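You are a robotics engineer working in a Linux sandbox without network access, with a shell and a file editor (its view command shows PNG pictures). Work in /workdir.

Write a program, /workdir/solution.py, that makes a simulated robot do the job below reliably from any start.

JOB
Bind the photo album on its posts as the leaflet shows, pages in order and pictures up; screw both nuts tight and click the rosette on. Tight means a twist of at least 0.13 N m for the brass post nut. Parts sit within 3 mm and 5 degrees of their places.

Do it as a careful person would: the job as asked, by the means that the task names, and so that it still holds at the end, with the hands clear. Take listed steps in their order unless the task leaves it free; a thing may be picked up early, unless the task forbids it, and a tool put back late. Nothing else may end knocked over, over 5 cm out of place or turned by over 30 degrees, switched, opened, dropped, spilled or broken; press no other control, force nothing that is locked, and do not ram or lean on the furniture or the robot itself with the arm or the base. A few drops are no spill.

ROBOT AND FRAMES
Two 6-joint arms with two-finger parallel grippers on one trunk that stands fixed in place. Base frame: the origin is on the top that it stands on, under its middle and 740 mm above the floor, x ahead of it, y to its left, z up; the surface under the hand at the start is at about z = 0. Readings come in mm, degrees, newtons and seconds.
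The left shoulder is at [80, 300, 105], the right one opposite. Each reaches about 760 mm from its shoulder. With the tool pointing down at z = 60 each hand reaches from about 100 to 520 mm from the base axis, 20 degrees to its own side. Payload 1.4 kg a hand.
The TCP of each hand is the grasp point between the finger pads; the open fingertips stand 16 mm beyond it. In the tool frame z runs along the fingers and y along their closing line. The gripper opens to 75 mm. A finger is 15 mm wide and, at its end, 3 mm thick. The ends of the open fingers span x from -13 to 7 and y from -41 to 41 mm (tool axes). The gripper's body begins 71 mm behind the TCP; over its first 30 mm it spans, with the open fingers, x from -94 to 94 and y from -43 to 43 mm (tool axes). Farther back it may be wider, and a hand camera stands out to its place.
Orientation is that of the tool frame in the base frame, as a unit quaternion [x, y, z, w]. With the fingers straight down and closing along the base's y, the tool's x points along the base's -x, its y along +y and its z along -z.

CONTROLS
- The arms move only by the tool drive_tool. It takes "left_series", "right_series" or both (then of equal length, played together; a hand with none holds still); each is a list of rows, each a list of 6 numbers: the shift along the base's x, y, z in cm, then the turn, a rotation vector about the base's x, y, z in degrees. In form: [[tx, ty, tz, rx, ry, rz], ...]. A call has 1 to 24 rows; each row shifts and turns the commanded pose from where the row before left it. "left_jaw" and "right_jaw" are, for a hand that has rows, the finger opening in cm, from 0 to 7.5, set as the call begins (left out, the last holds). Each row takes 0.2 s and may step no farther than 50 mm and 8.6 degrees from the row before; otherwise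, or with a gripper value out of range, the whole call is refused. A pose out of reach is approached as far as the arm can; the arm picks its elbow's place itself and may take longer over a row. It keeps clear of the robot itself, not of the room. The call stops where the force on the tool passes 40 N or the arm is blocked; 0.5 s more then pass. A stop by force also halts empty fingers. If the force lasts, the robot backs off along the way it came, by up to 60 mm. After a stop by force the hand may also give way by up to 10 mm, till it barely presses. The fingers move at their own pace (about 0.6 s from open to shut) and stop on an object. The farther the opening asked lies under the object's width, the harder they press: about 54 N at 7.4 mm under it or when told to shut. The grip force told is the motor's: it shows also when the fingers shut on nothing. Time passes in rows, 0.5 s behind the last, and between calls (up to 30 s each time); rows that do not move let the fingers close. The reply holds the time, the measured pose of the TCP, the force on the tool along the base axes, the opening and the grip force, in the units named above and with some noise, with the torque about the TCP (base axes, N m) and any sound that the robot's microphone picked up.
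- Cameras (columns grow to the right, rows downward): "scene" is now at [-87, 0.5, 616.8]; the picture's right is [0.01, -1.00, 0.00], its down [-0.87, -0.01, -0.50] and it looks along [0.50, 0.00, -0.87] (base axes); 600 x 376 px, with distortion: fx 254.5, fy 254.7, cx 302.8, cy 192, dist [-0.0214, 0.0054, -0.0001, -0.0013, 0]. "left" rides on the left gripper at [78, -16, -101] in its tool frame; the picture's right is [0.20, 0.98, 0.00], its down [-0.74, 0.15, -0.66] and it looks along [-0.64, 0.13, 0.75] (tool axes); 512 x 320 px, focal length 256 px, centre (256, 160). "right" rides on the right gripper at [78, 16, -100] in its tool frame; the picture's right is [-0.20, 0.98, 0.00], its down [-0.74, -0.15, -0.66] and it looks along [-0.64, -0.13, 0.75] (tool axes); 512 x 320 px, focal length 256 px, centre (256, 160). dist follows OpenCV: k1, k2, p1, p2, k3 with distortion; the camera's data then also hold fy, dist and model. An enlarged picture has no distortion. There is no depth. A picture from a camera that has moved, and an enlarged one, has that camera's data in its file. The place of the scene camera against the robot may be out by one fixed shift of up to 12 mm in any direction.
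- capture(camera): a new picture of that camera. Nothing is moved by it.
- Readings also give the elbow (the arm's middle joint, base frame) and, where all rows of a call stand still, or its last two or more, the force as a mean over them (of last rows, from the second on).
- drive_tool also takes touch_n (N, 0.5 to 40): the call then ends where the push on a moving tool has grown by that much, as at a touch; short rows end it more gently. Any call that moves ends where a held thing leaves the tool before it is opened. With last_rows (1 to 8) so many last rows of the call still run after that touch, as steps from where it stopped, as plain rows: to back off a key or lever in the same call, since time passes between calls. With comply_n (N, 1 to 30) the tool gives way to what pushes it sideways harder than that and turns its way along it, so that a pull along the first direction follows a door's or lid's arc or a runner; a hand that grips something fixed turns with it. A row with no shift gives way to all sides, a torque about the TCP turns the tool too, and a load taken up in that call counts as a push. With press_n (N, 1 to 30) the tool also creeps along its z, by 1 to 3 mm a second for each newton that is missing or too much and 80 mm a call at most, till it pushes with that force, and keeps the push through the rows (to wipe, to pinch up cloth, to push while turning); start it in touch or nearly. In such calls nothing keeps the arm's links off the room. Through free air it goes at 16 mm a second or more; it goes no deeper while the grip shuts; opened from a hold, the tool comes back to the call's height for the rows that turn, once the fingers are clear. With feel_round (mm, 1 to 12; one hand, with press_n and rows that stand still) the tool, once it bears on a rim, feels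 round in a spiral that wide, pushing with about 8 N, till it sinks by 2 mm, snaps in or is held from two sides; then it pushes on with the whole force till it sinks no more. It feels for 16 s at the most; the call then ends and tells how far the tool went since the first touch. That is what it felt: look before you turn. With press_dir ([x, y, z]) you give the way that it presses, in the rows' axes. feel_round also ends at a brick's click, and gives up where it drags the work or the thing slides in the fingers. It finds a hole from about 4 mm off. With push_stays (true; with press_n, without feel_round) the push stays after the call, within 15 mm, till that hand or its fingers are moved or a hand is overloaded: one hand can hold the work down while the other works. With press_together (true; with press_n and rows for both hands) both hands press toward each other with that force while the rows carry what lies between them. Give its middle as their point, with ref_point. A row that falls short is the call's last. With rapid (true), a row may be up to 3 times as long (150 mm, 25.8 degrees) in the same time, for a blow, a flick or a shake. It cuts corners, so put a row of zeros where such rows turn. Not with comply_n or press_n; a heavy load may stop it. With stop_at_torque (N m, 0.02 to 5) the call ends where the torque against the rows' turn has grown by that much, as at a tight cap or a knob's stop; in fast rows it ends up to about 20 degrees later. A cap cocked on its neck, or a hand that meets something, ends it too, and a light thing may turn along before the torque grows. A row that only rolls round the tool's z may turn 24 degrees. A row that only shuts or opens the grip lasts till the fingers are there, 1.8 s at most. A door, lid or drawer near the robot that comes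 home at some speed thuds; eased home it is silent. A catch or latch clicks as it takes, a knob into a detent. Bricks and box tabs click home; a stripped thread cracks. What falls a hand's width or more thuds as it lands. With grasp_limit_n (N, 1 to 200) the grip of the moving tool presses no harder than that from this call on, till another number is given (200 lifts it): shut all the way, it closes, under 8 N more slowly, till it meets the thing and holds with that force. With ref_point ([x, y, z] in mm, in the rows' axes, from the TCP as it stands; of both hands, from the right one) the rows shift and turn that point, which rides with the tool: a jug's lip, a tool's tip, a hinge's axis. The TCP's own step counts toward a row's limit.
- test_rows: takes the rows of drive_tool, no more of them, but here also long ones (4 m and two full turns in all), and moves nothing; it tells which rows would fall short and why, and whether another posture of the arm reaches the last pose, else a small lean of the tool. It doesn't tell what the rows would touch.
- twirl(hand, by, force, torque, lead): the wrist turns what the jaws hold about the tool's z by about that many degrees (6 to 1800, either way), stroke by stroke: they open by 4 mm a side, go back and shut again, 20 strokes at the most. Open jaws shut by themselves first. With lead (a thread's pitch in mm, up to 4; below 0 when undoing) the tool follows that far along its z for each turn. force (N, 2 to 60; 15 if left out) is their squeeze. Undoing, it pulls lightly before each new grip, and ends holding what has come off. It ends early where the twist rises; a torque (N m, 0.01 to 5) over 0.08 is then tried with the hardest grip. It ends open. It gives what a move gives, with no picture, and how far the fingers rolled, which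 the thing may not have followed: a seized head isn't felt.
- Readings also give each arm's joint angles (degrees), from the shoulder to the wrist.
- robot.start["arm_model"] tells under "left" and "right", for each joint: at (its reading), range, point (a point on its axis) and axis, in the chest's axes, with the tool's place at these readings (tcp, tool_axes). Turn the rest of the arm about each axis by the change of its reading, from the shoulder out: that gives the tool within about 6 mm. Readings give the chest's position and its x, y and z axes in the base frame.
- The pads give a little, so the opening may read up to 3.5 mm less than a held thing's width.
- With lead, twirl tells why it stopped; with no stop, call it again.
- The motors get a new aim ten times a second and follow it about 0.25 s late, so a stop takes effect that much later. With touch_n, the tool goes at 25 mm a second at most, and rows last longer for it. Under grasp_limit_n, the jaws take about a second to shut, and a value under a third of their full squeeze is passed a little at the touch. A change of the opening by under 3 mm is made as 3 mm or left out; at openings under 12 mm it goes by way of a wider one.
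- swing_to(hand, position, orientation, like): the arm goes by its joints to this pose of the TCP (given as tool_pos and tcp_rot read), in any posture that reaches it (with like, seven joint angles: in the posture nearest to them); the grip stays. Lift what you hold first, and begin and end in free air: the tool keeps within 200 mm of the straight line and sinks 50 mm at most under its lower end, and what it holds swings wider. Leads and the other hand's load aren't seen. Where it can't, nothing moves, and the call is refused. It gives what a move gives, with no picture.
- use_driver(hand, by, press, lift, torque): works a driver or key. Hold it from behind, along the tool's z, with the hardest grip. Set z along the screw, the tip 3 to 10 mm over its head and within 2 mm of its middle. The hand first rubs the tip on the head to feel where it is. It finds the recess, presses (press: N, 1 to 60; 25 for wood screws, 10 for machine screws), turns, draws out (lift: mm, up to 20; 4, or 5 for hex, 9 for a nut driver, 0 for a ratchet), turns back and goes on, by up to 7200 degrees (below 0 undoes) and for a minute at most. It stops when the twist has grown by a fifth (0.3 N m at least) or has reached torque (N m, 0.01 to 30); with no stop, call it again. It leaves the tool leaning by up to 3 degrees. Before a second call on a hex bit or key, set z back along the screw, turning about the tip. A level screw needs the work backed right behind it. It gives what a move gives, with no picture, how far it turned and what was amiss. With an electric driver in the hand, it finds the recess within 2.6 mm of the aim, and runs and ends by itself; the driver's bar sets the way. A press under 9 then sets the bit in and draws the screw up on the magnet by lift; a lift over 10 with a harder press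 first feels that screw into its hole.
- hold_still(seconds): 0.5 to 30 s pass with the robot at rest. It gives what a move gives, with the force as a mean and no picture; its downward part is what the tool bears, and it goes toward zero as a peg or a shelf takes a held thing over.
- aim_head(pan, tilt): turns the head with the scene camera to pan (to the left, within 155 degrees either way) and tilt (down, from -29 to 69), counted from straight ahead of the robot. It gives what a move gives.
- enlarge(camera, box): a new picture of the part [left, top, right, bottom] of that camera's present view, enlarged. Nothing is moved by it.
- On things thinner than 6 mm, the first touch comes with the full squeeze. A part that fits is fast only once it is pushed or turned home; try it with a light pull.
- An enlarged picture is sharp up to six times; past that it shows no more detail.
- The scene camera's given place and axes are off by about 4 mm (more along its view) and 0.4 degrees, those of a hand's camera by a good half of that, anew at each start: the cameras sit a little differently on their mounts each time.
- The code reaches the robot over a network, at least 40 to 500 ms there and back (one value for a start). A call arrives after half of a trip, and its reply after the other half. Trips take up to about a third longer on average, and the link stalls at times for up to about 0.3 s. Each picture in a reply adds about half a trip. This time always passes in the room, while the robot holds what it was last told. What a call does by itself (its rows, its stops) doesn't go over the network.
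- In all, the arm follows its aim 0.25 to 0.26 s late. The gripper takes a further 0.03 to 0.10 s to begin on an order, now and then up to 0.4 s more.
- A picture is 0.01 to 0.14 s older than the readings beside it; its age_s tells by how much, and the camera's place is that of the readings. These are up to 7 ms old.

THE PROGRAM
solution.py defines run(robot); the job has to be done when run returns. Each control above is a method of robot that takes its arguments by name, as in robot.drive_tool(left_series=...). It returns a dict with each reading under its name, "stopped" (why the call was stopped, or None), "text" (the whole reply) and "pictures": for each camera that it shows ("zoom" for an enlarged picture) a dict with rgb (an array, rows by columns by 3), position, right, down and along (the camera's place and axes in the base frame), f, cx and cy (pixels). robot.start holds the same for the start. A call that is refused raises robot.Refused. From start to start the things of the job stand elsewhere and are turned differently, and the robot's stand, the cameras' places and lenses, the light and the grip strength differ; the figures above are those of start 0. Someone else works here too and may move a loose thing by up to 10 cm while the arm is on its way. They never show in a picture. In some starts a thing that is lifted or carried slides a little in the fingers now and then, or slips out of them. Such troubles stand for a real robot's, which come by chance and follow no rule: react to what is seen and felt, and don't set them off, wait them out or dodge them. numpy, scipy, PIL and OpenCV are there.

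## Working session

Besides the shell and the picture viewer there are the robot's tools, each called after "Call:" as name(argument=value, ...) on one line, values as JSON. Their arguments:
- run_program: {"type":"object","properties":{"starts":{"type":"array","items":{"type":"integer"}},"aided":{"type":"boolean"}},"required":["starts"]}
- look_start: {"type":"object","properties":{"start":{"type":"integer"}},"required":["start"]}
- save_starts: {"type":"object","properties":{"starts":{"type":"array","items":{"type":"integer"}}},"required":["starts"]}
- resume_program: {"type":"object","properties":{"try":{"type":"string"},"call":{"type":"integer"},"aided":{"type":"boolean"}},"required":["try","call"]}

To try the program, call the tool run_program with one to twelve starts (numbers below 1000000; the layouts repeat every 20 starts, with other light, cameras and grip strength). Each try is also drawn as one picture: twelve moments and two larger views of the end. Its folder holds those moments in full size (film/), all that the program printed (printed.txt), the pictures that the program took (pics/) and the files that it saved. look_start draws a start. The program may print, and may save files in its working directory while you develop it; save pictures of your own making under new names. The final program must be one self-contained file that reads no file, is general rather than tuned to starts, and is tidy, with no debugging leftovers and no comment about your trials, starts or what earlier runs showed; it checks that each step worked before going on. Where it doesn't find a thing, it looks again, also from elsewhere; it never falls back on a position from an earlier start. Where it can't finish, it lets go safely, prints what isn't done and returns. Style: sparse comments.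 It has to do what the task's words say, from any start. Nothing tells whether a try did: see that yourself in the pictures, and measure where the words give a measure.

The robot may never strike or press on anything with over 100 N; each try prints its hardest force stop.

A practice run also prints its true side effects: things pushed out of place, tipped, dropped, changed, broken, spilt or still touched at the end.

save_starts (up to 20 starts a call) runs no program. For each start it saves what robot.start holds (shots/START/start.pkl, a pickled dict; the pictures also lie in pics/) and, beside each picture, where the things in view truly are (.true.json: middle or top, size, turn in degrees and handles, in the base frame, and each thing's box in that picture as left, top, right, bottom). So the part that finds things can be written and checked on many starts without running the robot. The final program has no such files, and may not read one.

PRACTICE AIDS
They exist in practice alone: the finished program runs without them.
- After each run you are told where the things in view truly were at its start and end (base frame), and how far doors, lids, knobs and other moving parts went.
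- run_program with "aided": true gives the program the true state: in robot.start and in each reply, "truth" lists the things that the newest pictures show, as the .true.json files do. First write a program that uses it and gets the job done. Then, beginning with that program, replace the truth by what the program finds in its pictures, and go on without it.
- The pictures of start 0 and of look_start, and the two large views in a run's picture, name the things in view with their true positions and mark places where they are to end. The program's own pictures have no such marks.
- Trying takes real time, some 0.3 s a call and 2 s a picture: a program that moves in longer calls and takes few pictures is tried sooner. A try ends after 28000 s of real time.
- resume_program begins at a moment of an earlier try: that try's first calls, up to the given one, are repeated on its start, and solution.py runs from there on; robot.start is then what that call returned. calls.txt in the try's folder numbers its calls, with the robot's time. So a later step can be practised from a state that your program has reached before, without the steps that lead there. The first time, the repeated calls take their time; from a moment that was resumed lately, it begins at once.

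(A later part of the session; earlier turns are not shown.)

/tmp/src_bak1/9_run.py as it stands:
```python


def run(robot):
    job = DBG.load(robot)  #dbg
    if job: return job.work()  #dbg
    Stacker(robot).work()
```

```bash
cd /workdir && cat src/6_round.py src/7_fit.py src/9_run.py
```

```text
STEEPEST = 38.0


class Handler(Stacker):
    """Finds the nuts and the rosette, and regrips them on the mat till they sit upright in the fingers."""

    def leans(self, kind, point):
        """The angles that a round part can rest at: any at the mat's edge or next to something, else only a few."""
        ring = np.array(point) + lathe([(4, 0), (9, 0), (14, 0)], n=12)
        if np.ptp(self.heights(*self.rounds)[tuple(self.cells(ring).T)]) > 1:
            return range(20, 170, 14)
        return (48, 90) if kind == 'nut' else (90,)

    def screen(self, view, point=None):
        """Hides the album and the flat parts in a view; with a point, only those nearer than that."""
        for thing in self.loose + self.stack + self.fitted:
            if point is None or np.linalg.norm(thing.p - view.camera.p) < np.linalg.norm(point - view.camera.p):
                view.hide(thing.points(), 1)
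        return view

    def note_rounds(self, view, kinds, closer):
        """Adds the round parts that show in a view; `closer` gives an enlarged view of a point."""
        corners = carry(self.board, block((-340, 200), (-300, 300), (0,)))
        for kind in kinds:
            for point in spot_round(view, kind, *list(zip(corners.min(0), corners.max(0)))[:2]):
                x, y, _ = carry(inv(self.board), point)
                if x < BOARD[0][1] and abs(y) < 300 and all(np.linalg.norm((middle(t) - point)[:2]) > 16 for t in self.rounds):
                    near = self.screen(closer(point + block(*[(-32, 32)] * 3)), point)
                    thing = read_round(kind, [near], point, self.leans(kind, point))
                    if thing is not None:
                        thing.views = [near]
                        self.rounds.append(self.grounded(thing, near))

    def grounded(self, thing, view):
        """Slides a part along the line of sight till it rests on the mat or the table."""
        floor = MAT if self.inside_mat(middle(thing)) > (-5 if lean(thing.T) % 180 < 5 else 8) else TABLE
        ray = middle(thing) - view.camera.p
        low = carry(thing.T, lathe([(RADIUS[thing.kind], 0)]))[:, 2].min() if thing.kind == 'rosette' else np.inf
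        thing.T = shift(*ray * (floor - min(low, thing.points()[:, 2].min())) / ray[2]) @ thing.T
        return thing

    def lacking(self):
        have = [t.kind for t in self.rounds + self.fitted]
        return [kind for kind, count in (('nut', 2), ('rosette', 1)) if have.count(kind) < count]

    def scan(self):
        """Looks for the missing round parts with the scene camera."""
        for xs, ys in ((a, b) for a in ((-340, -60), (-100, 210)) for b in ((-300, 20), (-20, 300))):
            if self.lacking():
                view = self.screen(self.head.look(carry(self.board, block(xs, ys, (14,)))))
                self.note_rounds(view, self.lacking(), self.head.look)

    def search(self, kind):
        """A round part of that kind: a known one, else one found with the arms folded away or by a hand's camera."""
        def known():
            return next((t for t in self.rounds if t.kind == kind), None)

        for degrees in (20, 80):
            if known() is None:
                for arm in self.arms:
                    arm.park(degrees)
                self.scan()
        for arm in sorted(self.arms, key=lambda a: np.linalg.norm(a.pivots[0] - self.posts.p)):
            poses = [shift(*arm.pivots[0, :2], 150) @ spin(z=arm.sign * a) @ shift(x=230) @ pointing(0, 35) for a in (50, 0, -50, -100)]
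            poses += [arm.within_reach(self.board @ shift(x, arm.sign * y, 140) @ pointing(-arm.sign * 45, 0)) for x, y in ((30, 0), (40, 160))]
            for T in poses:
                if known() is None and arm.room(arm.solve(T)) > 1:
                    self.other(arm).park()
                    arm.travel(T, 75)
                    self.note_rounds(self.screen(arm.look()), [kind], arm.look)
        if known() is None:
            raise Trouble(f'no {kind} is to be seen')
        return known()

    def grip_pose(self, thing, yaw, tilt):
        """The tool pose that has the finger pads on a round part's rim, the tips just off the floor."""
        R, w, centre = pointing(yaw, tilt), abs(tilt) / 45, middle(thing)
        corner = min(carry(R, TIP), key=lambda c: c[2])
        anchor = carry(R, (-1.5, 0, FINGERTIP)) * (1 - w) + corner * w
        height = max(centre[2] - 6 - w, thing.points()[:, 2].min() + (2.5 if thing.kind == 'nut' else 0.5))
        return shift(*(centre - anchor)[:2], height - corner[2]) @ R

    def righting(self, axis, tilt):
        """The tilt at which to set down a part with this axis in the tool's frame, and how many grips then remain."""
        def outcome(t):
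            angle = np.degrees(np.arccos(np.clip(carry(pointing(0, t), axis)[2], -1, 1)))
            left = 1 + angle / 40 if angle < 24 else 2 + abs(angle - 90) / 40 if 72 < angle < 108 else 3 if angle > 172 else 9
            return left + abs(t) / 400, t

        return min(outcome(t) for t in np.r_[tilt, np.linspace(-STEEPEST, STEEPEST, 39)])

    def set_down_pose(self, thing, arm, T, tilt, upright, user):
        """Where on the bare mat an arm that grips a part at T can set it down at a tilt, and go on from there."""
        plan, hand, hold = self.heights(thing), skin(2 * RADIUS[thing.kind] + 16), inv(T) @ thing.T
        choices = []
        for spot in carry(self.board, block((-125, -90), (-100, -50, 0, 50, 100), (MAT,))):
            if plan[tuple(self.cells(spot + lathe([(0, 0), (14, 0), (28, 0)], n=12)).T)].max() > MAT + 1:
                continue
            if user.room(user.solve(shift(*spot[:2], 40) @ pointing(np.degrees(user.facing(spot)[0] * user.axes[0, 2])))) < 3:
                continue
            for yaw in range(-120, 121, 30):
                poses = []
                for t in (tilt,) if upright else (tilt, -STEEPEST, STEEPEST):
                    held = Thing(thing.kind, pointing(yaw, t) @ hold)
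                    low = min(held.points()[:, 2].min() - 2 * (thing.kind == 'rosette'), carry(pointing(yaw, t), TIP)[:, 2].min() - 1.5)
                    poses.append(shift(*(spot - middle(held))[:2], MAT - low) @ pointing(yaw, t))
                if min(self.clearance(plan, P, hand) for P in poses) > 0:
                    room = min(arm.room(arm.solve(Q)) for P in poses for Q in (P, hover(P)))
                    choices.append((min(room, 15) + min(np.linalg.norm((spot - arm.pivots[0])[:2]), 300) / 30 - 99 * (room < 2), poses))
        for score, poses in sorted(choices, key=lambda c: -c[0])[:6]:
            if score > 0 and arm.allows([hover(poses[0]), poses[0]] + [Q for P in poses[1:] for Q in (hover(P), P)]):
                return poses[0]
        return None

    def ways(self, thing, user):
        """Grips on a round part, best first, as (arm, yaw, tilt, rise, tilt to set it down at or None, ends upright)."""
        axis, plan, hand = thing.T[:3, 2], self.heights(thing), skin(2 * RADIUS[thing.kind] + 16)
        if abs(axis[2]) < 0.99:
            yaws = np.degrees(np.arctan2(axis[1], axis[0])) + np.array([0, 180])
        else:
            yaws = np.arange(0, 360, 15) if thing.kind == 'nut' else heading(thing.T) + np.arange(15, 360, 30)
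        choices = []
        for yaw in yaws:
            for tilt in (0, -12, 12, -22, 22, -30, 30, -STEEPEST, STEEPEST):
                T = self.grip_pose(thing, yaw, tilt)
                rise = max(0, 0.5 - self.clearance(plan, T, hand))
                if rise > (3.5 if thing.kind == 'nut' or axis[2] < 0.99 else 1):
                    continue
                left, after = self.righting(axis @ T[:3, :3], tilt)
                for arm in self.arms:
                    room = arm.room(arm.solve(T))
                    room = min(room, arm.room(arm.solve(hover(T)))) if room > 1 else room
                    final = arm is user and tilt == 0 and axis[2] > 0.999 and rise < 1.5
                    cost = (0 if final else left) + rise / 8 + abs(tilt) / 150 - min(room, 20) / 50
                    if room > 1:
                        choices.append((cost, (arm, yaw, tilt, rise, None if final else after, left < 1.9)))
        return [way for _, way in sorted(choices, key=lambda c: c[0])]

    def plan_round(self, thing, user):
        """The best of those grips that the robot's own body leaves room for, with the pose to set the part down at."""
        ways, refused = self.ways(thing, user), []
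        for arm, yaw, tilt, rise, after, upright in ways:
            if len(refused) > 60 or any(a is arm and t == tilt and abs(y - yaw) < 20 for a, y, t in refused):
                continue
            T = shift(z=rise) @ self.grip_pose(thing, yaw, tilt)
            self.other(arm).park()
            if arm.allows([hover(T), shift(z=25) @ T, T]):
                down = None if after is None else self.set_down_pose(thing, arm, T, after, upright, user)
                DBG.log('plan', thing.kind, middle(thing), thing.T[:3, 2], arm.side, yaw, tilt, rise, after, len(refused), down is None or (down[:3, 3], heading(down) + 180))  #dbg
                if after is None or down is not None:
                    return arm, yaw, tilt, rise, down
            refused.append((arm, yaw, tilt))
        raise Trouble(f'the {thing.kind} cannot be gripped where it lies')

    def look_again(self, arm, thing):
        """Measures a round part with a hand's camera; false if it lies otherwise than thought, or is gone."""
        was, axis = middle(thing), thing.T[:3, 2]
        view = self.screen(arm.look(was + block(*[(-36, 36)] * 3)), was)
        spots = spot_round(view, thing.kind, was[0] + np.array([-14, 14]), was[1] + np.array([-14, 14]), was[2])
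        spot = min(spots, key=lambda p: np.linalg.norm(p - was), default=was)
        if np.linalg.norm(spot - was) > 12:
            thing.views = []
        found = read_round(thing.kind, thing.views[-3:] + [view], spot, self.leans(thing.kind, spot))
        if found is None:
            self.rounds.remove(thing)
            return False
        thing.T, thing.views = found.T, thing.views + [view]
        return thing.T[:3, 2] @ axis > 0.98 and np.linalg.norm(middle(thing) - was) < 14

    def holds(self, arm, thing):
        """Checks by the opening and the hand's camera that a round part is in the fingers, and notes where."""
        thing.T = arm.T @ self.hold
        view = arm.look(middle(thing) + block(*[(-30, 30)] * 3))
        fit = Fit([view], [thing], {thing: spread(2, 2)}, (4, 2, 1))
        DBG.log('holds', arm.gap, carry(inv(arm.T), middle(thing)), between(arm.T @ self.hold, thing.T) * DEG, fit.count())  #dbg
        self.hold = inv(arm.T) @ thing.T
        return abs(arm.gap + 1 - 2 * RADIUS[thing.kind]) < 4 and fit.holds(hits=8, share=0.25)

    def fetch(self, kind, user):
        """Ends with a nut or the rosette upright in the fingers of that arm, clear of everything."""
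        for _ in range(14):
            thing = self.search(kind)
            arm, yaw, tilt, rise, down = self.plan_round(thing, user)

            def grip():
                return shift(z=rise) @ self.grip_pose(thing, yaw, tilt)

            arm.travel(hover(grip()), 75)
            if tilt > -25 and not self.look_again(arm, thing):
                continue
            arm.move(shift(z=24) @ grip(), jaw=2 * RADIUS[kind] + 16, pace=20)
            if not self.look_again(arm, thing):
                arm.rise()
                continue
            arm.move(shift(z=8) @ grip(), pace=8)
            arm.move(grip(), pace=4, within=1.0)
            DBG.log('at grip', between(grip(), arm.T) * DEG, arm.force)  #dbg
            self.rounds.remove(thing)
            if not arm.grip(thing, 2 * RADIUS[kind]):
                arm.jaw(2 * RADIUS[kind] + 16)
                arm.rise()
                continue
            self.hold = inv(arm.T) @ thing.T
            self.hold = shift(y=-carry(self.hold, (0, 0, 9))[1]) @ self.hold
            arm.slide(np.r_[0, 0, 20, 0, 0, 0], pace=10)
            arm.move(hover(arm.T), pace=20)
            if not self.holds(arm, thing):
                arm.put_back()
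                continue
            if down is None:
                return thing
            arm.travel(hover(down))
            self.locate(arm, arm.look())
            arm.set_down(down)
            thing.T = down @ self.hold
            arm.park()
            self.note_rounds(self.screen(self.head.look(middle(thing) + block((-70, 70), (-70, 70), (0,)))), [kind], self.head.look)
            self.rounds.sort(key=lambda t: np.linalg.norm(t.p - thing.p))
        raise Trouble(f'the {kind} was not got into the fingers')


SNUG, TIGHT, FIRM = 0.1, 0.13, 0.28


class Binder(Handler):
    """Screws the nuts down and clicks the rosette on. Places 0 and 1 are the posts, place 2 is the stud."""

    def target(self, k):
        if k < 2:
            return carry(self.posts.T, (*POSTS[k], POST_TOP))
        return carry(self.stack[-1].T, (*STUD, thickness('cover') + STUD_HEIGHT))

    def over(self, k, yaw, height):
        """The upright tool pose that has the held part's underside that high over a post or the stud."""
        R = pointing(yaw)
        return shift(*(self.target(k) + height * UP - carry(R, self.hold[:3, 3]))) @ R

    def anchor(self, arm, others=()):
        """Corrects a hand's pose by its own view of the cover; gives the view, or None."""
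        cover = self.stack[-1]
        view = arm.look(np.vstack([around(cover, 3), carry(arm.T, block((-25, 25), (-25, 25), (0, 25)))]))
        fit = Fit([view], [cover, *others], {view.camera: spread((3, 3, 2), 0.3)}, (5, 2, 1, 1))
        DBG.log('   anchor', between(arm.T @ arm.seat(), view.camera.T) * DEG, fit.count())  #dbg
        if not fit.holds(hits=50, share=0.4):
            return None
        arm.fix = view.camera.T @ inv(arm.T @ arm.seat()) @ arm.fix
        return view

    def from_side(self, arm, points):
        view = self.other(arm).look(points, 6)
        view.camera = self.eye
        arm.mask(view)
        return view

    def track_round(self, arm, thing, k):
        """Measures the held part against the album with both hands' cameras."""
        for reach in (2.5, 4, 6):
            own, point = self.anchor(arm), self.target(k)
            thing.T = arm.T @ self.hold
            if own is not None:
                side = self.from_side(arm, np.vstack([around(thing, 12), point]))
                side.hide(point + lathe([(3, 0), (3, -12)], n=8), 1)
                fit = Fit([own, side], [thing], {thing: spread(2, 2 if k < 2 else 0.3)}, (reach, 2, 1, 1))
                DBG.log('   track', between(arm.T @ self.hold, thing.T) * DEG, fit.count(thing, own), fit.count(thing, side), 'in hand', carry(inv(arm.T), middle(thing)), 'miss', thing.p - point, 'lean', lean(thing.T), arm.force)  #dbg
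                if all(fit.holds(thing, view, 8, 0.25) for view in (own, side)):
                    self.hold = inv(arm.T) @ thing.T
                    return thing.p - point
            arm.rest()
        raise Trouble(f'the {thing.kind} is not seen in the fingers')

    def put_on(self, arm, thing, k, depth):
        """Lines the held part up over a post or the stud and slides it on that far."""
        yaw = max((-105, -90, -120, -135, -75), key=lambda a: min(4, *(arm.room(arm.solve(self.over(k, a, h))) for h in (0, 16))))
        arm.travel(arm.within_reach(hover(shift(y=170 * arm.sign) @ self.over(2, yaw, 0))))
        self.watch(self.other(arm))
        self.sight_posts(arm)
        arm.travel(hover(self.over(k, yaw, 0)))
        self.placer = arm
        pushes = 0
        for i in range(24):
            miss = self.track_round(arm, thing, k)
            if miss[2] < -depth:
                return
            if miss[2] < 4 and np.linalg.norm(miss[:2]) < (0.7 + 0.04 * i if miss[2] > -1.5 else 2) and pushes < 4:
                pushes, gain, height = pushes + 1, 0.5, min(miss[2], 1) - 3.5
            else:
                pushes, gain, height = 0, 0.8, 2.5
            arm.slide(between(arm.T, self.over(k, yaw, height)) * [gain, gain, 1, 1, 1, 0], pace=4)
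        raise Trouble(f'the {thing.kind} does not go on')

    def at_post(self, arm, k, yaw):
        """The tool pose that has the pads on a nut on post k, leaning outward if the arm's reach asks for that."""
        top = self.target(k)
        across = np.cross(unit((top - arm.pivots[0]) * [1, 1, 0]), UP)
        for angle in np.radians(np.arange(0, 10, 0.5)):
            T = pose(top, turn(across * angle)) @ pointing(yaw) @ shift(2, 0, -11.5 if k < 2 else -14)
            if arm.room(arm.solve(T)) > 2.5:
                break
        return T

    def arc(self, arm, k, end, step):
        start = end + (heading(arm.T) - end) % 360 - 180
        start -= 360 * round((start - self.yaw_to(arm, k)) / 360)
        return [self.at_post(arm, k, yaw) for yaw in np.linspace(start, end, int(abs(end - start) / step) + 2)]

    def yaw_to(self, arm, k):
        return np.degrees(arm.facing(self.target(k))[0] * arm.axes[0, 2])

    def depth(self, arm, thing, k):
        """How far a part's underside is below the tip of its post or stud; 0 if it isn't seen there."""
        tip = self.target(k)
        view = self.from_side(arm, tip + block(*[(-25, 25)] * 3))
        thing.T = shift(*(tip - thing.p)[:2]) @ thing.T
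        play, across = spread((0.3, 0.3, 3), 0.2), unit(np.cross(UP, tip - view.camera.p))
        play[:3, :3] += 4 * np.outer(across, across)
        fit = Fit([view], [thing], {thing: play}, (5, 2, 1))
        DBG.log('depth', thing.p - tip, fit.count(), DBG.truth(self.robot, thing.kind))  #dbg
        return (tip[2] - thing.p[2]) * fit.holds(hits=15, share=0.2)

    def regrip(self, arm, nut, k, yaw, squeeze, look=False):
        arm.trace(self.arc(arm, k, yaw, 23), rapid=True)
        for _ in range(2):
            if look:
                self.anchor(arm, [nut])
            if apart(arm.T, self.at_post(arm, k, yaw))[0] > 1.5:
                arm.move(self.at_post(arm, k, yaw), within=1.5)
            arm.jaw(0, grasp_limit_n=squeeze)
            DBG.log('regrip', between(self.at_post(arm, k, yaw), arm.T) * DEG, arm.gap, arm.force)  #dbg
            if abs(arm.gap + 1 - 2 * RADIUS['nut']) < 3:
                return
            arm.jaw(40)
            look = True
        raise Trouble('the fingers do not find the nut on its post')

    def wind(self, arm, k, yaw, torque, drop):
        """Turns the gripped nut clockwise to that yaw or till the twist reaches the torque, and lets go."""
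        fast = torque <= SNUG
        poses = self.arc(arm, k, yaw, 15 if fast else 3)
        poses = [shift(z=-drop * i / len(poses)) @ T for i, T in enumerate(poses)]
        stop = arm.trace(poses, catch_up=False, rapid=fast, stop_at_torque=torque)['stopped'] or ''
        DBG.log('wind', torque, stop[:60], heading(arm.T) % 360 - 180, between(poses[-1], arm.T)[:3], arm.gap, arm.force, arm.twist)  #dbg
        arm.jaw(40)
        return stop

    def tighten(self, arm, nut, k):
        """Short pulls under the hardest grip, till two of them meet the torque. A weak grip slips before FIRM."""
        ahead, met = self.yaw_to(arm, k), 0
        for torque in (FIRM,) * 5 + (TIGHT + 0.05,) * 3:
            self.regrip(arm, nut, k, ahead + 70, 200, True)
            met += 'torque' in self.wind(arm, k, ahead + 40, torque, 0)
            if met == 2:
                return True
        return False

    def screw(self, arm, nut, k):
        """Runs a nut down in long strokes under a light grip and tightens it."""
        ahead, drop = self.yaw_to(arm, k), 1.0
        arm.jaw(40)
        for stroke in range(32):
            self.regrip(arm, nut, k, ahead + 95, 25, stroke == 0)
            if self.wind(arm, k, ahead - 95, SNUG, drop) and self.tighten(arm, nut, k):
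                break
            if stroke % 3 == 2:
                drop = 3.0 if 0 < self.depth(arm, nut, k) < 7 else 1.0
        else:
            raise Trouble('a nut does not come tight')
        arm.move(arm.within_reach(shift(z=24) @ arm.T))
        if self.depth(arm, nut, k) < 9:
            raise Trouble('a nut is tight but not down on the cover')

    def resume(self, arm, kind, k):
        """The part that an earlier go has left on a post or the stud, with the open fingers round it; or None."""
        T = self.at_post(arm, k, self.yaw_to(arm, k) - 60)
        arm.travel(self.beside(arm, T), 45)
        self.watch(self.other(arm))
        self.sight_posts(arm)
        for depth in (6, 10):
            thing = Thing(kind, shift(*self.target(k) - depth * UP))
            if self.depth(arm, thing, k) > 2:
                arm.travel(arm.within_reach(hover(T)))
                self.anchor(arm, [thing])
                arm.move(T, within=1.5)
                return thing
        return None

    def mount(self, kind, k):
        """Gets a round part on its post or stud with the nearer arm, and leaves the hand there."""
        arm = min(self.arms, key=lambda a: np.linalg.norm(a.pivots[0] - self.posts.p))
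        thing = self.resume(arm, kind, k) if self.placer and not arm.load else None
        if thing is None:
            thing = arm.load or self.fetch(kind, arm)
            DBG.save(self)  #dbg
            self.put_on(arm, thing, k, 5 if k < 2 else 3.5)
        return arm, thing

    def fit_nut(self, k):
        arm, nut = self.mount('nut', k)
        self.screw(arm, nut, k)
        self.fitted.append(nut)

    def click_on(self):
        """Presses the rosette on its stud a little harder each time, till it snaps."""
        arm, rosette = self.mount('rosette', 2)
        if not (arm.load or arm.grip(rosette, 2 * RADIUS['rosette'])):
            raise Trouble('the fingers do not find the rosette on its stud')
        aim = arm.T[2, 3]
        for _ in range(16):
            reply, aim = arm.slide(np.r_[0, 0, -2, 0, 0, 0], pace=2), aim - 2
            DBG.log('press', arm.T[:3, 3], lean(arm.T), arm.force)  #dbg
            snapped = 'snap' in str(reply.get('heard'))
            if snapped or reply['stopped'] or arm.force[2] > 34:
                break
        if not reply['stopped']:
            arm.slide(np.r_[0, 0, max(0, arm.T[2, 3] - aim - 3), 0, 0, 0], pace=4)
        arm.release()
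        arm.slide(np.r_[0, 0, 25, 0, 0, 0])
        if self.depth(arm, rosette, 2) < (4.5 if snapped else 6.6):
            raise Trouble('the rosette has not clicked on')
        self.fitted.append(rosette)

    def recover(self, keep):
        """Gets both hands clear. Unless it is to be kept for another go, a held part goes back to where it lay."""
        for arm in sorted(self.arms, key=lambda a: np.linalg.norm(a.T[:3, 3] - (self.posts.p if self.posts else 0))):
            try:
                arm.rest()
                if not arm.load and arm.gap < 60:
                    arm.release()
                arm.rise()
                if arm.load and not keep:
                    arm.put_back()
                if not arm.load:
                    arm.park()
            except (Trouble, self.robot.Refused) as trouble:
                print(f'While clearing the {arm.side} hand: {trouble}.')

    def work(self):
        steps = [('finding the album', self.survey), ('finding the small parts', self.scan)]
        steps += [(f'calibrating the {arm.side} arm', self.calibrate, arm) for arm in self.arms]
        steps += [(f'the {kind} part', self.add, kind) for kind in LEAFLET]
        steps += [('the first nut', self.fit_nut, 0), ('the second nut', self.fit_nut, 1), ('the rosette', self.click_on)]
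        failures = 0
        while self.done < len(steps) and failures < 6:
            DBG.save(self)  #dbg
            name, step, *arguments = steps[self.done]
            try:
                step(*arguments)
                self.done, failures, self.disturbed, self.placer = self.done + 1, 0, False, None
            except (Trouble, self.robot.Refused) as trouble:
                print(f'Trouble with {name}: {trouble}.')
                DBG.log('TROUBLE', traceback.format_exc()[-600:])  #dbg
                failures, self.disturbed = failures + 1, True
                self.recover(keep=failures % 2)
        self.recover(keep=False)
        print('Not done: ' + ', '.join(step[0] for step in steps[self.done:]) + '.' if self.done < len(steps) else 'The album is bound.')


def run(robot):
    job = DBG.load(robot)  #dbg
    if job: return job.work()  #dbg
    Binder(robot).work()
```

```bash
cd /workdir && cat src/2_vision.py
```

```text
# Colours as (log red/green, log blue/green), relative to the grey mat.
HUES = dict(blue=(-0.36, 0.37), yellow=(0.19, -0.78), pink=(0.6, 0.25), green=(-0.48, -0.43), orange=(0.54, -0.6),
            cover=(-0.5, 0.03), back=(-0.5, 0.03), spacer=(0.27, -0.39), posts=(0.26, -0.8), nut=(0.28, -0.95),
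            rosette=(1.05, 0.05))
RADIUS = dict(nut=10.4, rosette=13.8)
PAGES = ('blue', 'yellow', 'pink', 'green', 'orange')
PHOTO = ((-25, 9), (-67, 67))
LABELS = [((-18, 0), (22, 66)), ((-18, 0), (-66, -22))]


def half_width(kind):
    return 8.0 if kind == 'spacer' else 28.0


def thickness(kind):
    return dict(spacer=4.0, cover=4.0, back=5.0, nut=14.0, rosette=12.0).get(kind, 3.0)


def holes(kind):
    return POSTS - [20.0 * (kind == 'spacer'), 0]


def shapes(kind):
    """Convex pieces whose outlines show in a picture: the 'body', an 'inlay' of other colour, or a 'hole'."""
    if kind == 'posts':
        tip = [(2.4, POST_TOP - 10), (2.4, POST_TOP - 1.5), (1.4, POST_TOP)]
        return [('tip', lathe(tip, at, 16)) for at in POSTS]
    if kind == 'nut':
        return [('body', lathe([(10.25, 5), (10.25, 13.2), (9.5, 14)])), ('body', lathe([(6, 0), (6, 5)])), ('hole', lathe([(2.7, 14)], n=16))]
    if kind == 'rosette':
        return [('body', lathe([(14.1, 2), (14.1, 9), (11, 12)], n=12))]
    w, t = half_width(kind), thickness(kind)
    out = [('body', block((-w, w), (-75, 75), (0, t)))]
    if kind != 'back':
        out += [('hole', lathe([(3.1, t)], at, 24)) for at in holes(kind)]
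    if kind in PAGES:
        out.append(('inlay', block(*PHOTO, (t, t + 4))))
    if kind == 'cover':
        out += [('inlay', block(*label, (t,))) for label in LABELS]
    return out


def chroma(rgb):
    log = np.log(np.maximum(rgb, 0) + 6)
    return np.stack([log[..., 0] - log[..., 1], log[..., 2] - log[..., 1]], -1)


def likeness(colours, hue, pale=1.0):
    """0 to 1: how well chroma values fit a hue, with more room in saturation than in tint."""
    size = np.linalg.norm(hue)
    along = colours @ hue / size ** 2
    across = colours @ np.array([-hue[1], hue[0]]) / size / (0.05 + 0.2 * size)
    return np.clip((along / pale - 0.35) / 0.35, 0, 1) * np.clip((2.1 - along) / 0.5, 0, 1) * np.exp(-0.5 * across ** 2)


class Thing:
    def __init__(self, kind, T):
        self.kind, self.T = kind, T
        self.shapes = shapes(kind) if kind in HUES else []
        self.views, self.astray = [], False

    @property
    def p(self):
        return self.T[:3, 3]

    def points(self):
        return carry(self.T, np.vstack([points for _, points in self.shapes]))


class View:
    """A picture. Its camera is a Thing that several views may share."""

    def __init__(self, picture, camera, cast):
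        self.rgb = picture['rgb'].astype(np.float32)
        self.f, self.centre = picture['f'], np.array([picture['cx'], picture['cy']], float)
        self.camera, self.cast = camera, cast
        self.size = np.array(self.rgb.shape[1::-1])
        self.clear = np.ones(self.rgb.shape[:2], np.float32)

    def project(self, points):
        q = (points - self.camera.p) @ self.camera.T[:3, :3]
        return q[..., :2] / np.maximum(q[..., 2:], 1) * self.f + self.centre - 0.5, q[..., 2]

    def on_plane(self, uv, z):
        ray = self.camera.T[:3, :3] @ np.r_[(np.asarray(uv) + 0.5 - self.centre) / self.f, 1]
        return self.camera.p + ray * (z - self.camera.p[2]) / min(ray[2], -1e-3)

    def sample(self, image, uv):
        grid = uv.reshape(len(uv), -1, 2).astype(np.float32)
        return cv2.remap(image, grid, None, cv2.INTER_LINEAR).reshape(uv.shape[:-1] + image.shape[2:])

    def sees(self, points):
        uv, depth = self.project(np.atleast_2d(points))
        return (self.sample(self.clear, uv) > 0.99) & (depth > 15)

    def hide(self, points, margin=3):
        uv, depth = self.project(points)
        if depth.max() > 10:
            hull = cv2.convexHull(np.clip(uv, -8000, 8000).round().astype(np.int32))
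            cv2.fillConvexPoly(self.clear, hull, 0)
            cv2.polylines(self.clear, [hull], True, 0, 2 * margin)

    def colours(self, rgb):
        return chroma(rgb) - self.cast

    def backdrop(self, kind, centre):
        """How pale a round part may be taken to be, given what surrounds it; its sides mirror that."""
        uv = self.project(centre + carry(pose(R=self.camera.T[:3, :3]), lathe([(RADIUS[kind] + 8, 0)])))[0]
        hue = np.array(HUES[kind])
        along = self.colours(self.sample(self.rgb, uv)) @ hue / (hue @ hue)
        return 0.42 + 1.8 * np.clip(np.percentile(along, 75), 0, 0.3)

    def plan(self, xs, ys, z):
        """The picture laid flat on a level plane (rows along x, columns along y), and where it is valid."""
        uv, depth = self.project(np.stack([*np.meshgrid(xs, ys, indexing='ij'), np.full((len(xs), len(ys)), z)], -1))
        return self.sample(self.rgb, uv), self.sample(self.clear, uv) * (depth > 15)

    def outline(self, points, step):
        """Points along the outline of a convex piece, their outward normals in the picture, and their segments."""
        uv, depth = self.project(points)
        if depth.min() < 5 or (uv.max(0) < 0).any() or (uv.min(0) > self.size).any():
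            return None
        a = cv2.convexHull(uv.astype(np.float32), returnPoints=False)[:, 0]
        b = np.roll(a, -1)
        length = np.linalg.norm(uv[b] - uv[a], axis=1) + 1e-9
        ends = np.cumsum(length)
        step = np.clip(ends[-1] / 20, 1.0, step)
        s = np.arange(step / 2, ends[-1], max(step, ends[-1] / 600))
        k = np.searchsorted(ends, s)
        t = 1 - (ends[k] - s) / length[k]
        if len(points) <= 8:
            straight = np.minimum(t, 1 - t) * length[k] > 2
            k, t = k[straight], t[straight]
        a, b = a[k], b[k]
        t = t * depth[a] / (t * depth[a] + (1 - t) * depth[b])
        normal = unit(uv[b] - uv[a]) @ np.array([[0, -1], [1, 0]])
        normal *= np.sign(((uv[a] - uv.mean(0)) * normal).sum(1))[:, None]
        return points[a] + (points[b] - points[a]) * t[:, None], normal, a, b


class Edges:
    """Where the outlines of one thing are found in one view."""

    def __init__(self, view, thing, reach):
        self.view, self.thing = view, thing
        hue, rows, self.tried, self.holes = np.array(HUES[thing.kind]), [np.zeros((0, 8))], 0, []
        self.pales = (0.42, 1.1) if thing.kind in RADIUS else (1.0,) if thing.kind == 'posts' else (self.sheen(hue),)
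        for role, local in thing.shapes:
            points = carry(thing.T, local)
            found = view.outline(points, 4.0)
            if found is None or (role in ('hole', 'inlay') and (view.camera.p - thing.p) @ thing.T[:3, 2] < 0):
                continue
            X, normal, a, b = found
            low = np.maximum(local[a, 2], local[b, 2]) < local[:, 2].min() + 0.01
            low &= np.ptp(local[:, 2]) > 0
            keep = view.sees(X) & ~(low & (role == 'tip')) if len(X) else np.zeros(0, bool)
            if keep.sum() < 4:
                continue
            X, normal, low = X[keep], normal[keep] * (1 if role in ('body', 'tip') else -1), low[keep]
            uv, depth = view.project(X)
            span = min(reach, 3.0) if role == 'hole' else reach
            offset, good = self.search(uv, normal, np.clip(span * view.f / np.median(depth), 2, 40), hue, role)
            weight = np.where(low, 0.3, 1.0) * dict(tip=2.0, hole=1.5).get(role, 1.0)
            rows.append(np.c_[carry(inv(thing.T), X), uv + normal * offset[:, None], normal, weight][good])
            self.tried += len(X)
            if role == 'hole':
                self.holes.append(good.mean())
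        rows = np.vstack(rows)
        self.local, self.uv, self.normal, self.weight = rows[:, :3], rows[:, 3:5], rows[:, 5:7], rows[:, 7]

    def sheen(self, hue):
        """How much of its saturation a flat part's top keeps; seen at a slant it pales."""
        w = half_width(self.thing.kind)
        X = carry(self.thing.T, block((w - 12, w - 8, w - 4), np.linspace(-70, 70, 15), (thickness(self.thing.kind),)))
        X = X[self.view.sees(X)]
        if len(X) < 6:
            return 1.0
        colours = self.view.colours(self.view.sample(self.view.rgb, self.view.project(X)[0]))
        return float(np.clip(np.percentile(colours @ hue, 35) / (hue @ hue), 0.3, 1))

    def search(self, uv, normal, span, hue, role):
        view = self.view
        s = np.arange(-np.ceil(span) - 3, np.ceil(span) + 3.1, 0.5)
        tangent = normal[:, ::-1] * [1, -1]
        grid = (uv[:, None, None] + normal[:, None, None] * s[:, None, None]
                + tangent[:, None, None] * np.array([-1.0, 0, 1])[:, None])
        rgb, clear = view.sample(view.rgb, grid).mean(2), view.sample(view.clear, grid).min(2) > 0.99
        like = np.mean([likeness(view.colours(rgb), hue, pale) for pale in self.pales], 0)
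        if role == 'hole':
            light = np.log(rgb.sum(2) + 18)
            like = like * np.exp(-0.5 * ((light - np.median(light[:, :4])) / 0.14) ** 2)
        inner, outer = (rgb[:, 1:-11] + rgb[:, 3:-9]) / 2, (rgb[:, 9:-3] + rgb[:, 11:-1]) / 2
        step = (like[:, 1:-11] + like[:, 3:-9] - like[:, 9:-3] - like[:, 11:-1]) / 2 * (clear[:, 1:-11] & clear[:, 11:-1])
        change, s = rgb[:, 5:-7] - rgb[:, 7:-5], s[6:-6]
        slope = np.maximum((change * unit(inner - outer)).sum(2), 0)
        best = (np.maximum(step, 0) ** 2 * np.sqrt(slope) * np.exp(-0.5 * (s / span) ** 2)).argmax(1)
        each = np.arange(len(uv))
        slope = np.maximum((change * unit(inner - outer)[each, best][:, None]).sum(2), 0) ** 2
        offset = s[best]
        for _ in range(2):
            w = slope * np.exp(-0.5 * (s - offset[:, None]) ** 2 / 1.2 ** 2) + 1e-12
            offset = (w * s).sum(1) / w.sum(1)
        return offset, (step[each, best] > 0.35) & (np.abs(offset - s[best]) < 2)

    def misfit(self):
        """Distances in pixels, their slopes against a shift of the points, the points, and pixels per mm."""
        view = self.view
        X = carry(self.thing.T, self.local)
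        uv, depth = view.project(X)
        flat = (uv + 0.5 - view.centre) / view.f
        slope = np.c_[self.normal, -(self.normal * flat).sum(1)] @ view.camera.T[:3, :3].T * (view.f / depth)[:, None]
        return ((uv - self.uv) * self.normal).sum(1), slope, X, view.f / depth

    def hits(self):
        r, _, _, scale = self.misfit()
        return int((np.abs(r) < np.maximum(1.0, 0.6 * scale)).sum())


class Fit:
    """Moves the free things (cameras or parts, each with a prior covariance) till the outlines match the views."""

    def __init__(self, views, things, free, reaches=(4, 2, 1, 1)):
        self.slot = {thing: slice(6 * i, 6 * i + 6) for i, thing in enumerate(free)}
        first = {thing: thing.T.copy() for thing in free}
        for reach in reaches:
            self.edges = [Edges(view, thing, reach) for view in views for thing in things]
            for _ in range(4):
                H, g = np.zeros((6 * len(free),) * 2), np.zeros(6 * len(free))
                for thing, k in self.slot.items():
                    H[k, k] = np.linalg.inv(free[thing])
                    g[k] = H[k, k] @ between(first[thing], thing.T)
                for edges in self.edges:
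                    if len(edges.uv) < 4:
                        continue
                    r, slope, X, scale = edges.misfit()
                    J = np.zeros((len(r), len(g)))
                    for thing, sign in ((edges.thing, 1), (edges.view.camera, -1)):
                        if thing in self.slot:
                            J[:, self.slot[thing]] = sign * np.c_[slope, np.cross(X - thing.p, slope)]
                    soft = np.maximum(0.5, 0.25 * reach * scale)
                    w = edges.weight / (1 + (r / soft) ** 2) / (1 + soft ** 2) * 0.8
                    H += J.T @ (J * w[:, None])
                    g += J.T @ (w * r)
                d = -np.linalg.solve(H, g) if free else g
                for thing, k in self.slot.items():
                    thing.T = nudge(thing.T, d[k])
        self.cov = np.linalg.inv(H) if free else H
        DBG.fit(self, views, things)  #dbg

    def covariance(self, thing):
        return self.cov[self.slot[thing], self.slot[thing]]

    def count(self, thing=None, view=None):
        """How many outline points were found where they belong, and which share that is of those in sight."""
        chosen = [e for e in self.edges if thing in (None, e.thing) and view in (None, e.view)]
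        hits = sum(e.hits() for e in chosen)
        return hits, hits / max(1, sum(e.tried for e in chosen))

    def holds(self, thing=None, view=None, hits=30, share=0.5):
        n, part = self.count(thing, view)
        return n >= hits and part >= share


def stencil(kind, yaw, mm):
    """Weights that add up a flat part's colour where it belongs and take it off around it and on its inlays."""
    k = np.arange(-86, 86.1, mm)
    x, y = np.moveaxis(np.stack(np.meshgrid(k, k, indexing='ij'), -1) @ spin(z=yaw)[:2, :2], -1, 0)
    w = half_width(kind)
    body = (np.abs(x) < w) & (np.abs(y) < 75)
    rim = (np.abs(x) < w + 9) & (np.abs(y) < 84) & ~((np.abs(x) < w + 3) & (np.abs(y) < 78))
    inlay = np.zeros_like(body)
    for xs, ys in [PHOTO] if kind in PAGES else LABELS if kind == 'cover' else []:
        inlay |= (x > xs[0]) & (x < xs[1]) & (y > ys[0]) & (y < ys[1])
    body &= ~inlay
    return (body / body.sum() - rim / rim.sum() - 0.7 * inlay / max(1, inlay.sum())).astype(np.float32)


def spot_flat(view, kind, xs, ys, z, most, mm=2.0):
    """Rough poses of flat parts of one kind within a region, best first."""
    xs, ys = np.arange(xs[0] - 90, xs[1] + 90, mm), np.arange(ys[0] - 90, ys[1] + 90, mm)
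    rgb, clear = view.plan(xs, ys, z + thickness(kind))
    like = (likeness(view.colours(rgb), np.array(HUES[kind])) * clear).astype(np.float32)
    yaws = np.arange(-84, 96, 6) if kind in ('spacer', 'back') else np.arange(-174, 186, 6)
    best, which = np.full(like.shape, -1.0, np.float32), np.zeros(like.shape)
    for yaw in yaws:
        score = cv2.filter2D(like, -1, stencil(kind, yaw, mm), borderType=cv2.BORDER_CONSTANT)
        which[score > best] = yaw
        best = np.maximum(best, score)
    edge = int(88 / mm)
    best[:edge], best[-edge:], best[:, :edge], best[:, -edge:] = -1, -1, -1, -1
    X, Y = np.meshgrid(xs, ys, indexing='ij')
    found = []
    while len(found) < most and best.max() > 0.2:
        i = np.unravel_index(best.argmax(), best.shape)
        T = shift(X[i], Y[i], z) @ spin(z=which[i])
        found.append(Thing(kind, T))
        local = np.abs(np.stack([X - X[i], Y - Y[i]], -1) @ T[:2, :2])
        best[(local[..., 0] < 1.6 * half_width(kind)) & (local[..., 1] < 100)] = -1
    return found


def spot_round(view, kind, xs, ys, z=14.0):
    """Rough middles of the nuts or rosettes within a region, best first."""
    xs, ys, r = np.arange(xs[0] - 20, xs[1] + 20.0), np.arange(ys[0] - 20, ys[1] + 20.0), RADIUS[kind]
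    rgb, clear = view.plan(xs, ys, z)
    like = likeness(view.colours(cv2.GaussianBlur(rgb, (0, 0), 1)), np.array(HUES[kind]), 1.1 if kind == 'nut' else 0.85) * clear
    out = np.hypot(*np.mgrid[-25:26, -25:26])
    disc, ring = out < r - 1, (out > r + 6) & (out < r + 10)
    score = cv2.filter2D(like.astype(np.float32), -1, disc / disc.sum() - 1.5 * ring / ring.sum(), borderType=cv2.BORDER_CONSTANT)
    found = []
    while score.max() > 0.4 and len(found) < 8:
        i, j = np.unravel_index(score.argmax(), score.shape)
        found.append(np.array([xs[i], ys[j], z]))
        cv2.circle(score, (int(j), int(i)), int(1.8 * r), 0, -1)
    return found


def middle(thing):
    return carry(thing.T, (0, 0, 9.5 if thing.kind == 'nut' else 6))


def round_part(kind, centre, axis):
    side = unit(np.cross(axis, (0.01, 1, 0.02)))
    thing = Thing(kind, pose(R=np.c_[side, np.cross(axis, side), axis]))
    thing.T = shift(*(centre - middle(thing))) @ thing.T
    return thing


class Patch:
    """The bit of a view round a nut or rosette, at 3 pixels a mm, to try silhouettes on."""

    def __init__(self, view, kind, centre):
        self.view = view
        self.uv, depth = view.project(centre)
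        self.scale = 3 * depth / view.f
        grid = self.uv + np.stack(np.mgrid[-90:91, -90:91][::-1], -1) / self.scale
        self.rgb = view.sample(cv2.GaussianBlur(view.rgb, (0, 0), 0.6), grid)
        self.clear = view.sample(view.clear, grid)
        self.like = ((likeness(view.colours(self.rgb), np.array(HUES[kind]), view.backdrop(kind, centre)) - 0.5) * self.clear).astype(np.float32)

    def pixels(self, points):
        return (self.view.project(points)[0] - self.uv) * self.scale + 90

    def match(self, thing, play):
        """Area in square mm that speaks for a pose, when its silhouette may shift by some mm; and that shift."""
        mask, n = np.zeros((181, 181), np.float32), int(3 * play)
        for _, points in thing.shapes:
            cv2.fillConvexPoly(mask, cv2.convexHull((16 * self.pixels(carry(thing.T, points))).astype(np.int32)), 1, shift=4)
        score = cv2.matchTemplate(self.like, mask[n:181 - n, n:181 - n], cv2.TM_CCORR)
        return score.max() / 9, (np.array(cv2.minMaxLoc(score)[3]) - n) / 3

    def shows_top(self, thing):
        """Above 0 if the face seen is the top: a nut's is plain round a sharp hole, the rosette's has no hole."""
        light = np.log(self.rgb.sum(2) + 18)
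        picture = cv2.GaussianBlur(np.dstack([light, chroma(self.rgb)[..., 1]]), (0, 0), 1.3)
        edge = np.sqrt(sum((g ** 2).sum(2) for g in np.gradient(picture, axis=(0, 1))))
        offset = 3 * self.match(thing, 3)[1]

        def mean(image, radii):
            ring = carry(thing.T, lathe([(r, thickness(thing.kind)) for r in radii]))
            return self.view.sample(image.astype(np.float32), offset + self.pixels(ring)).mean()

        if thing.kind == 'rosette':
            return 5 * (mean(light, (0.5, 1, 1.5)) - mean(light, (5, 6))) + 1.5
        face = mean(edge, (5, 6, 7, 8))
        return np.log(mean(edge, (2.2, 2.6, 3)) / face * 0.015 / face)


def axis_of(patches, kind, centre, leans):
    """The axis of a round part that explains its silhouettes: upright or at one of the leans, either way round."""
    def score(axis):
        return sum(patch.match(round_part(kind, centre, axis), 8)[0] for patch in patches)

    def leaning(angle, azimuth):
        return (spin(z=azimuth) @ spin(y=angle))[:3, 2]

    angle, azimuth = max(((a, b) for a in leans for b in range(0, 360, 15)), key=lambda k: score(leaning(*k)))
    play = (-6, 0, 6) if len(leans) > 3 else (0,)
    axis = max((leaning(angle + a, azimuth + b) for a in play for b in range(-9, 10, 3)), key=score)
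    DBG.log('   axis', axis, score(axis), score(UP))  #dbg
    if max(score(UP), score(-UP)) > score(axis) - (0.02 if len(leans) > 3 else 0.04) * abs(score(axis)) / len(patches) ** 0.7:
        axis = UP
    evidence = (score(axis) - score(-axis)) / 4 / len(patches) * (kind == 'nut')
    for patch in patches:
        facing = unit(patch.view.camera.p - centre) @ axis
        if abs(facing) > 0.6:
            evidence += np.sign(facing) * np.clip(patch.shows_top(round_part(kind, centre, np.sign(facing) * axis)), -2, 2) / len(patches)
    DBG.log('   evidence', evidence)  #dbg
    return axis if evidence >= 0 else -axis


def read_round(kind, views, centre, leans):
    """The pose of a nut or rosette, its axis from all the views and its place from the last; None if it isn't one."""
    for _ in range(2):
        patches = [Patch(view, kind, centre) for view in views]
        thing = round_part(kind, centre, axis_of(patches, kind, centre, leans))
        thing.T = max((thing.T @ spin(z=a) for a in range(0, 30, 3)), key=lambda T: patches[-1].match(Thing(kind, T), 8)[0])
        fit = Fit(views[-1:], [thing], {thing: spread(5, 0.1)}, (5, 2.5, 1.2, 1))
        centre = middle(thing)
    area = patches[-1].match(thing, 2)[0]
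    DBG.log('   round', kind, centre, thing.T[:3, 2], fit.count(), area)  #dbg
    return thing if fit.holds(hits=10, share=0.3) and area > 0.55 * RADIUS[kind] ** 2 else None


def swing_camera(view, things, degrees):
    """Coarse search for the turn of a camera that lays the things' colours on their models."""
    colours = view.colours(cv2.GaussianBlur(view.rgb, (0, 0), 1))
    a = np.radians(np.arange(-degrees, degrees + 0.1, 0.7))
    turns = view.camera.T[:3, :3] @ Rotation.from_rotvec(block(a, a, a[::3])).as_matrix()
    score = np.zeros(len(turns))
    for thing in things:
        if thing.kind in LEAFLET + ['back']:
            like = (likeness(colours, np.array(HUES[thing.kind])) * view.clear).astype(np.float32)
            like, w, ys = cv2.GaussianBlur(like, (0, 0), 1.5), half_width(thing.kind), np.linspace(-70, 70, 8)
            for xs, along, weight in (((3 - w, w - 4), ys, 1), ((-w - 7, w + 7), ys, -0.8), ((0,), (-71, 71), 2), ((0,), (-83, 83), -2)):
                q = np.einsum('nj,kji->kni', carry(thing.T, block(xs, along, (3,))) - view.camera.p, turns)
                score += weight * view.sample(like, q[..., :2] / np.maximum(q[..., 2:], 1) * view.f + view.centre).sum(1)
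    view.camera.T = pose(view.camera.p, turns[score.argmax()])


def picture_pose(picture):
    axes = np.array([picture['right'], picture['down'], picture['along']]).T
    return pose(picture['position'], Rotation.from_matrix(axes).as_matrix())


def frame(T, f, centre, size, points, most=6.0):
    """The box to enlarge so that it holds the points."""
    q = carry(inv(T), points)
    uv = q[:, :2] / np.maximum(q[:, 2:], 10) * f + centre
    low, high = np.clip(uv.min(0), 0, size), np.clip(uv.max(0), 0, size)
    half = size / 2 * np.clip(((high - low) / size).max(), 1 / most, 0.9)
    middle = np.clip((low + high) / 2, half, size - half)
    return [int(round(v)) for v in (*(middle - half), *(middle + half))]


class Head:
    """The scene camera. Once aimed it stays put, so one corrected pose serves for all its pictures."""

    def __init__(self, robot):
        self.robot, self.cast = robot, np.zeros(2)

    def aim(self, pan, tilt):
        self.robot.aim_head(pan=pan, tilt=tilt)
        self.robot.hold_still(seconds=0.5)
        picture = self.robot.capture(camera='scene')['pictures']['scene']
        self.camera = Thing('camera', picture_pose(picture))
        self.lens = picture['f'], np.array([picture['cx'], picture['cy']]), np.array(picture['rgb'].shape[1::-1])

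    def look(self, points):
        box = frame(self.camera.T, *self.lens, points)
        return View(self.robot.enlarge(camera='scene', box=box)['pictures']['zoom'], self.camera, self.cast)


def colour_cast(view, xs, ys):
    """Chroma of the grey mat, taken as the commonest nearly neutral colour in a region."""
    rgb, clear = view.plan(np.arange(*xs, 4.0), np.arange(*ys, 4.0), MAT)
    rgb = rgb[(clear > 0.99) & (rgb.mean(-1) > 60) & (rgb.max(-1) < 245)]
    colours, cast = chroma(rgb), np.zeros(2)
    for width in (0.15, 0.1, 0.06):
        near = np.linalg.norm(colours - cast, axis=1) < width
        if near.sum() > 50:
            cast = np.median(colours[near], axis=0)
    return cast
```

```bash
cd /workdir && cat src/dev.py build.py replay.py lib.py
```

```text
import os, pickle, time, traceback
np.set_printoptions(suppress=True, precision=2, linewidth=200)


DEG = np.array([1, 1, 1, 57.3, 57.3, 57.3])


class _P(pickle.Pickler):
    def persistent_id(self, o):
        if isinstance(o, Recorder): return 'robot'
        if isinstance(o, type) and globals().get(o.__name__) is o: return o.__name__


class Dbg:
    draw = None
    n = 0
    t = 0.0
    t0 = time.time()

    def log(self, *a):
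        def r(x):
            if isinstance(x, (list, tuple)): return type(x)(r(y) for y in x)
            return round(float(x), 2) if isinstance(x, (float, np.floating)) else x
        print(f'[{self.n} {self.t:.0f}s {time.time() - self.t0:.0f}r]', *[r(x) for x in a])

    def save(self, job):
        if self.draw is None:
            with open(f'state{self.n}.pkl', 'wb') as f: _P(f).dump(job)
        self.log('SAVED', self.n)

    def load(self, robot):
        if RESUME and os.path.exists(f'{RESUME[0]}/state{RESUME[1]}.pkl'):
            u = pickle.Unpickler(open(f'{RESUME[0]}/state{RESUME[1]}.pkl', 'rb'))
            u.persistent_load = lambda k: robot if k == 'robot' else globals()[k]
            self.n = RESUME[1]
            robot.calls += [None] * self.n
            return u.load()

    def truth(self, robot, word):
        r = robot.calls[-1][2] if robot.calls[-1] else {}
        return [(t['centre'], t['yaw'], t['tilt']) for t in r.get('truth', []) if word in t['name']]

    def reply(self, arm, r):
        extra = {k: v for k, v in r.items() if k not in ('text', 'pictures', 'time_s', 'stopped', 'truth') and not k.startswith(('left_', 'right_', 'chest', 'head')) and 'allow' not in k}
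        if (r['stopped'] and 'torque grew' not in r['stopped']) or (extra and not r['stopped']):
            self.log('   reply', arm.side, r['stopped'], extra)

    def fit(self, fit, views, things):
        if self.draw is None:
            return
        for v in views:
            sc = 2
            im = np.clip(v.rgb[..., ::-1] * (0.75 + 0.45 * v.clear[..., None]), 0, 255).astype('u1')
            im = cv2.resize(im, None, fx=sc, fy=sc, interpolation=cv2.INTER_CUBIC)
            for t in things:
                for role, pts in t.shapes:
                    o = v.outline(carry(t.T, pts), 3)
                    if o is not None:
                        for u in v.project(o[0])[0]:
                            if abs(u).max() < 3000: cv2.circle(im, tuple(((u + .5) * sc - .5).round().astype(int)), 0, (0, 255, 255), -1)
            for e in fit.edges:
                if e.view is v and len(e.uv):
                    r = e.misfit()[0]
                    for u, x in zip(e.uv, r):
                        if abs(x) > 1: cv2.circle(im, tuple(((u + .5) * sc - .5).round().astype(int)), 1, (0, 0, 255), -1)
            cv2.imwrite(f'{self.draw}/{getattr(v, "n", 0):04d}.png', im)


DBG = Dbg()
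_init = View.__init__
def _i(self, *a):
    _init(self, *a); self.n = DBG.n
View.__init__ = _i


class Recorder:
    def __init__(self, robot, old=None, upto=0):
        self.robot, self.Refused = robot, robot.Refused
        self.old, self.upto = old, upto
        self.start = old[0] if old else robot.start
        self.calls = [self.start]

    def __getattr__(self, name):
        def call(**kw):
            DBG.n += 1
            if DBG.n <= self.upto:
                was, _, r = self.old[DBG.n]
                if was != name: raise SystemExit(f'replay out of step at {DBG.n}: {was} vs {name}')
                if r.get('pictures'):
                    r = dict(r, pictures={c: dict(p, rgb=cv2.imdecode(p['rgb'], 1)) for c, p in r['pictures'].items()})
            else:
                try:
                    r = getattr(self.robot, name)(**kw)
                except self.Refused as e:
                    r = {'refused': str(e)}
            DBG.t = r.get('time_s', DBG.t)
            s = dict(r)
            if r.get('pictures'):
                s['pictures'] = {c: dict(p, rgb=cv2.imencode('.png', p['rgb'])[1]) for c, p in r['pictures'].items()} if DBG.draw is None else None
            self.calls.append((name, kw, s))
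            if 'refused' in r:
                DBG.log('REFUSED', name, r['refused']); raise self.Refused(r['refused'])
            return r
        return call


_run = run
def run(robot):
    import io, sys
    old = pickle.load(open(RESUME[0] + '/rec.pkl', 'rb')) if RESUME else None
    rec = Recorder(robot, old, RESUME[1] if RESUME else 0)
    out, buf = sys.stdout, io.StringIO()
    sys.stdout = buf
    t = time.time()
    try:
        _run(rec)
    except BaseException:
        traceback.print_exc(file=buf)
    finally:
        sys.stdout = out
        pickle.dump(rec.calls, open('rec.pkl', 'wb'))
        open('log.txt', 'w').write(buf.getvalue())
        print(buf.getvalue()[-150:], f'real {time.time() - t:.0f}s')
import sys,glob,re
final='final' in sys.argv
src=''.join(open(f).read() for f in sorted(glob.glob('/workdir/src/[0-9]_*.py')))
if final:
    src=''.join(l for l in src.splitlines(True) if '#dbg' not in l)
else:
    res=[a for a in sys.argv[1:] if ':' in a]
    for a in sys.argv[1:]:
        if a.endswith('.py'): src+='\n\n'+open(a).read()
    src+='\nRESUME = %r\n'%((f"/workdir/runs/{res[0].split(':')[0]}",int(res[0].split(':')[1])) if res else None,)
    src+=open('/workdir/src/dev.py').read()
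open('/workdir/solution.py','w').write(src)
compile(src,'solution.py','exec')
"""replay.py RUNDIR [upto] [old] [from=STATE_RUNDIR:N]"""
import sys,pickle,os,shutil
run=sys.argv[1];d=f'/workdir/runs/{run}'
src=open(d+'/solution.py' if 'old' in sys.argv else '/workdir/solution.py').read()
G={'__name__':'sol'};exec(compile(src,'solution.py','exec'),G)
old=pickle.load(open(d+'/rec.pkl','rb'))
nums=[int(a) for a in sys.argv[2:] if a.isdigit()]
fr=[a[5:] for a in sys.argv if a.startswith('from=')]
if fr:
    r,_,n=fr[0].rpartition(':');G['RESUME']=(f'/workdir/runs/{r or run}',int(n))
elif 'old' not in sys.argv: G['RESUME']=None
shutil.rmtree('/tmp/ov',ignore_errors=True);os.makedirs('/tmp/ov')
G['DBG'].draw='/tmp/ov'
class R:
    class Refused(Exception):pass
    def __getattr__(s,n): raise SystemExit('end of record')
G['_run'](G['Recorder'](R(),old,min([len(old)-1]+nums)))
import pickle,numpy as np,cv2,sys
G={'__name__':'s'};exec(compile(open('/workdir/solution.py').read(),'solution.py','exec'),G)
globals().update({k:v for k,v in G.items() if not k.startswith('__')})
class R0:
    start=pickle.load(open('/workdir/shots/0/start.pkl','rb'))
    class Refused(Exception):pass
def state(run,n):
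    u=pickle.Unpickler(open(f'/workdir/runs/{run}/state{n}.pkl','rb'));u.persistent_load=lambda k:R0 if k=='robot' else G[k]
    return u.load()
```

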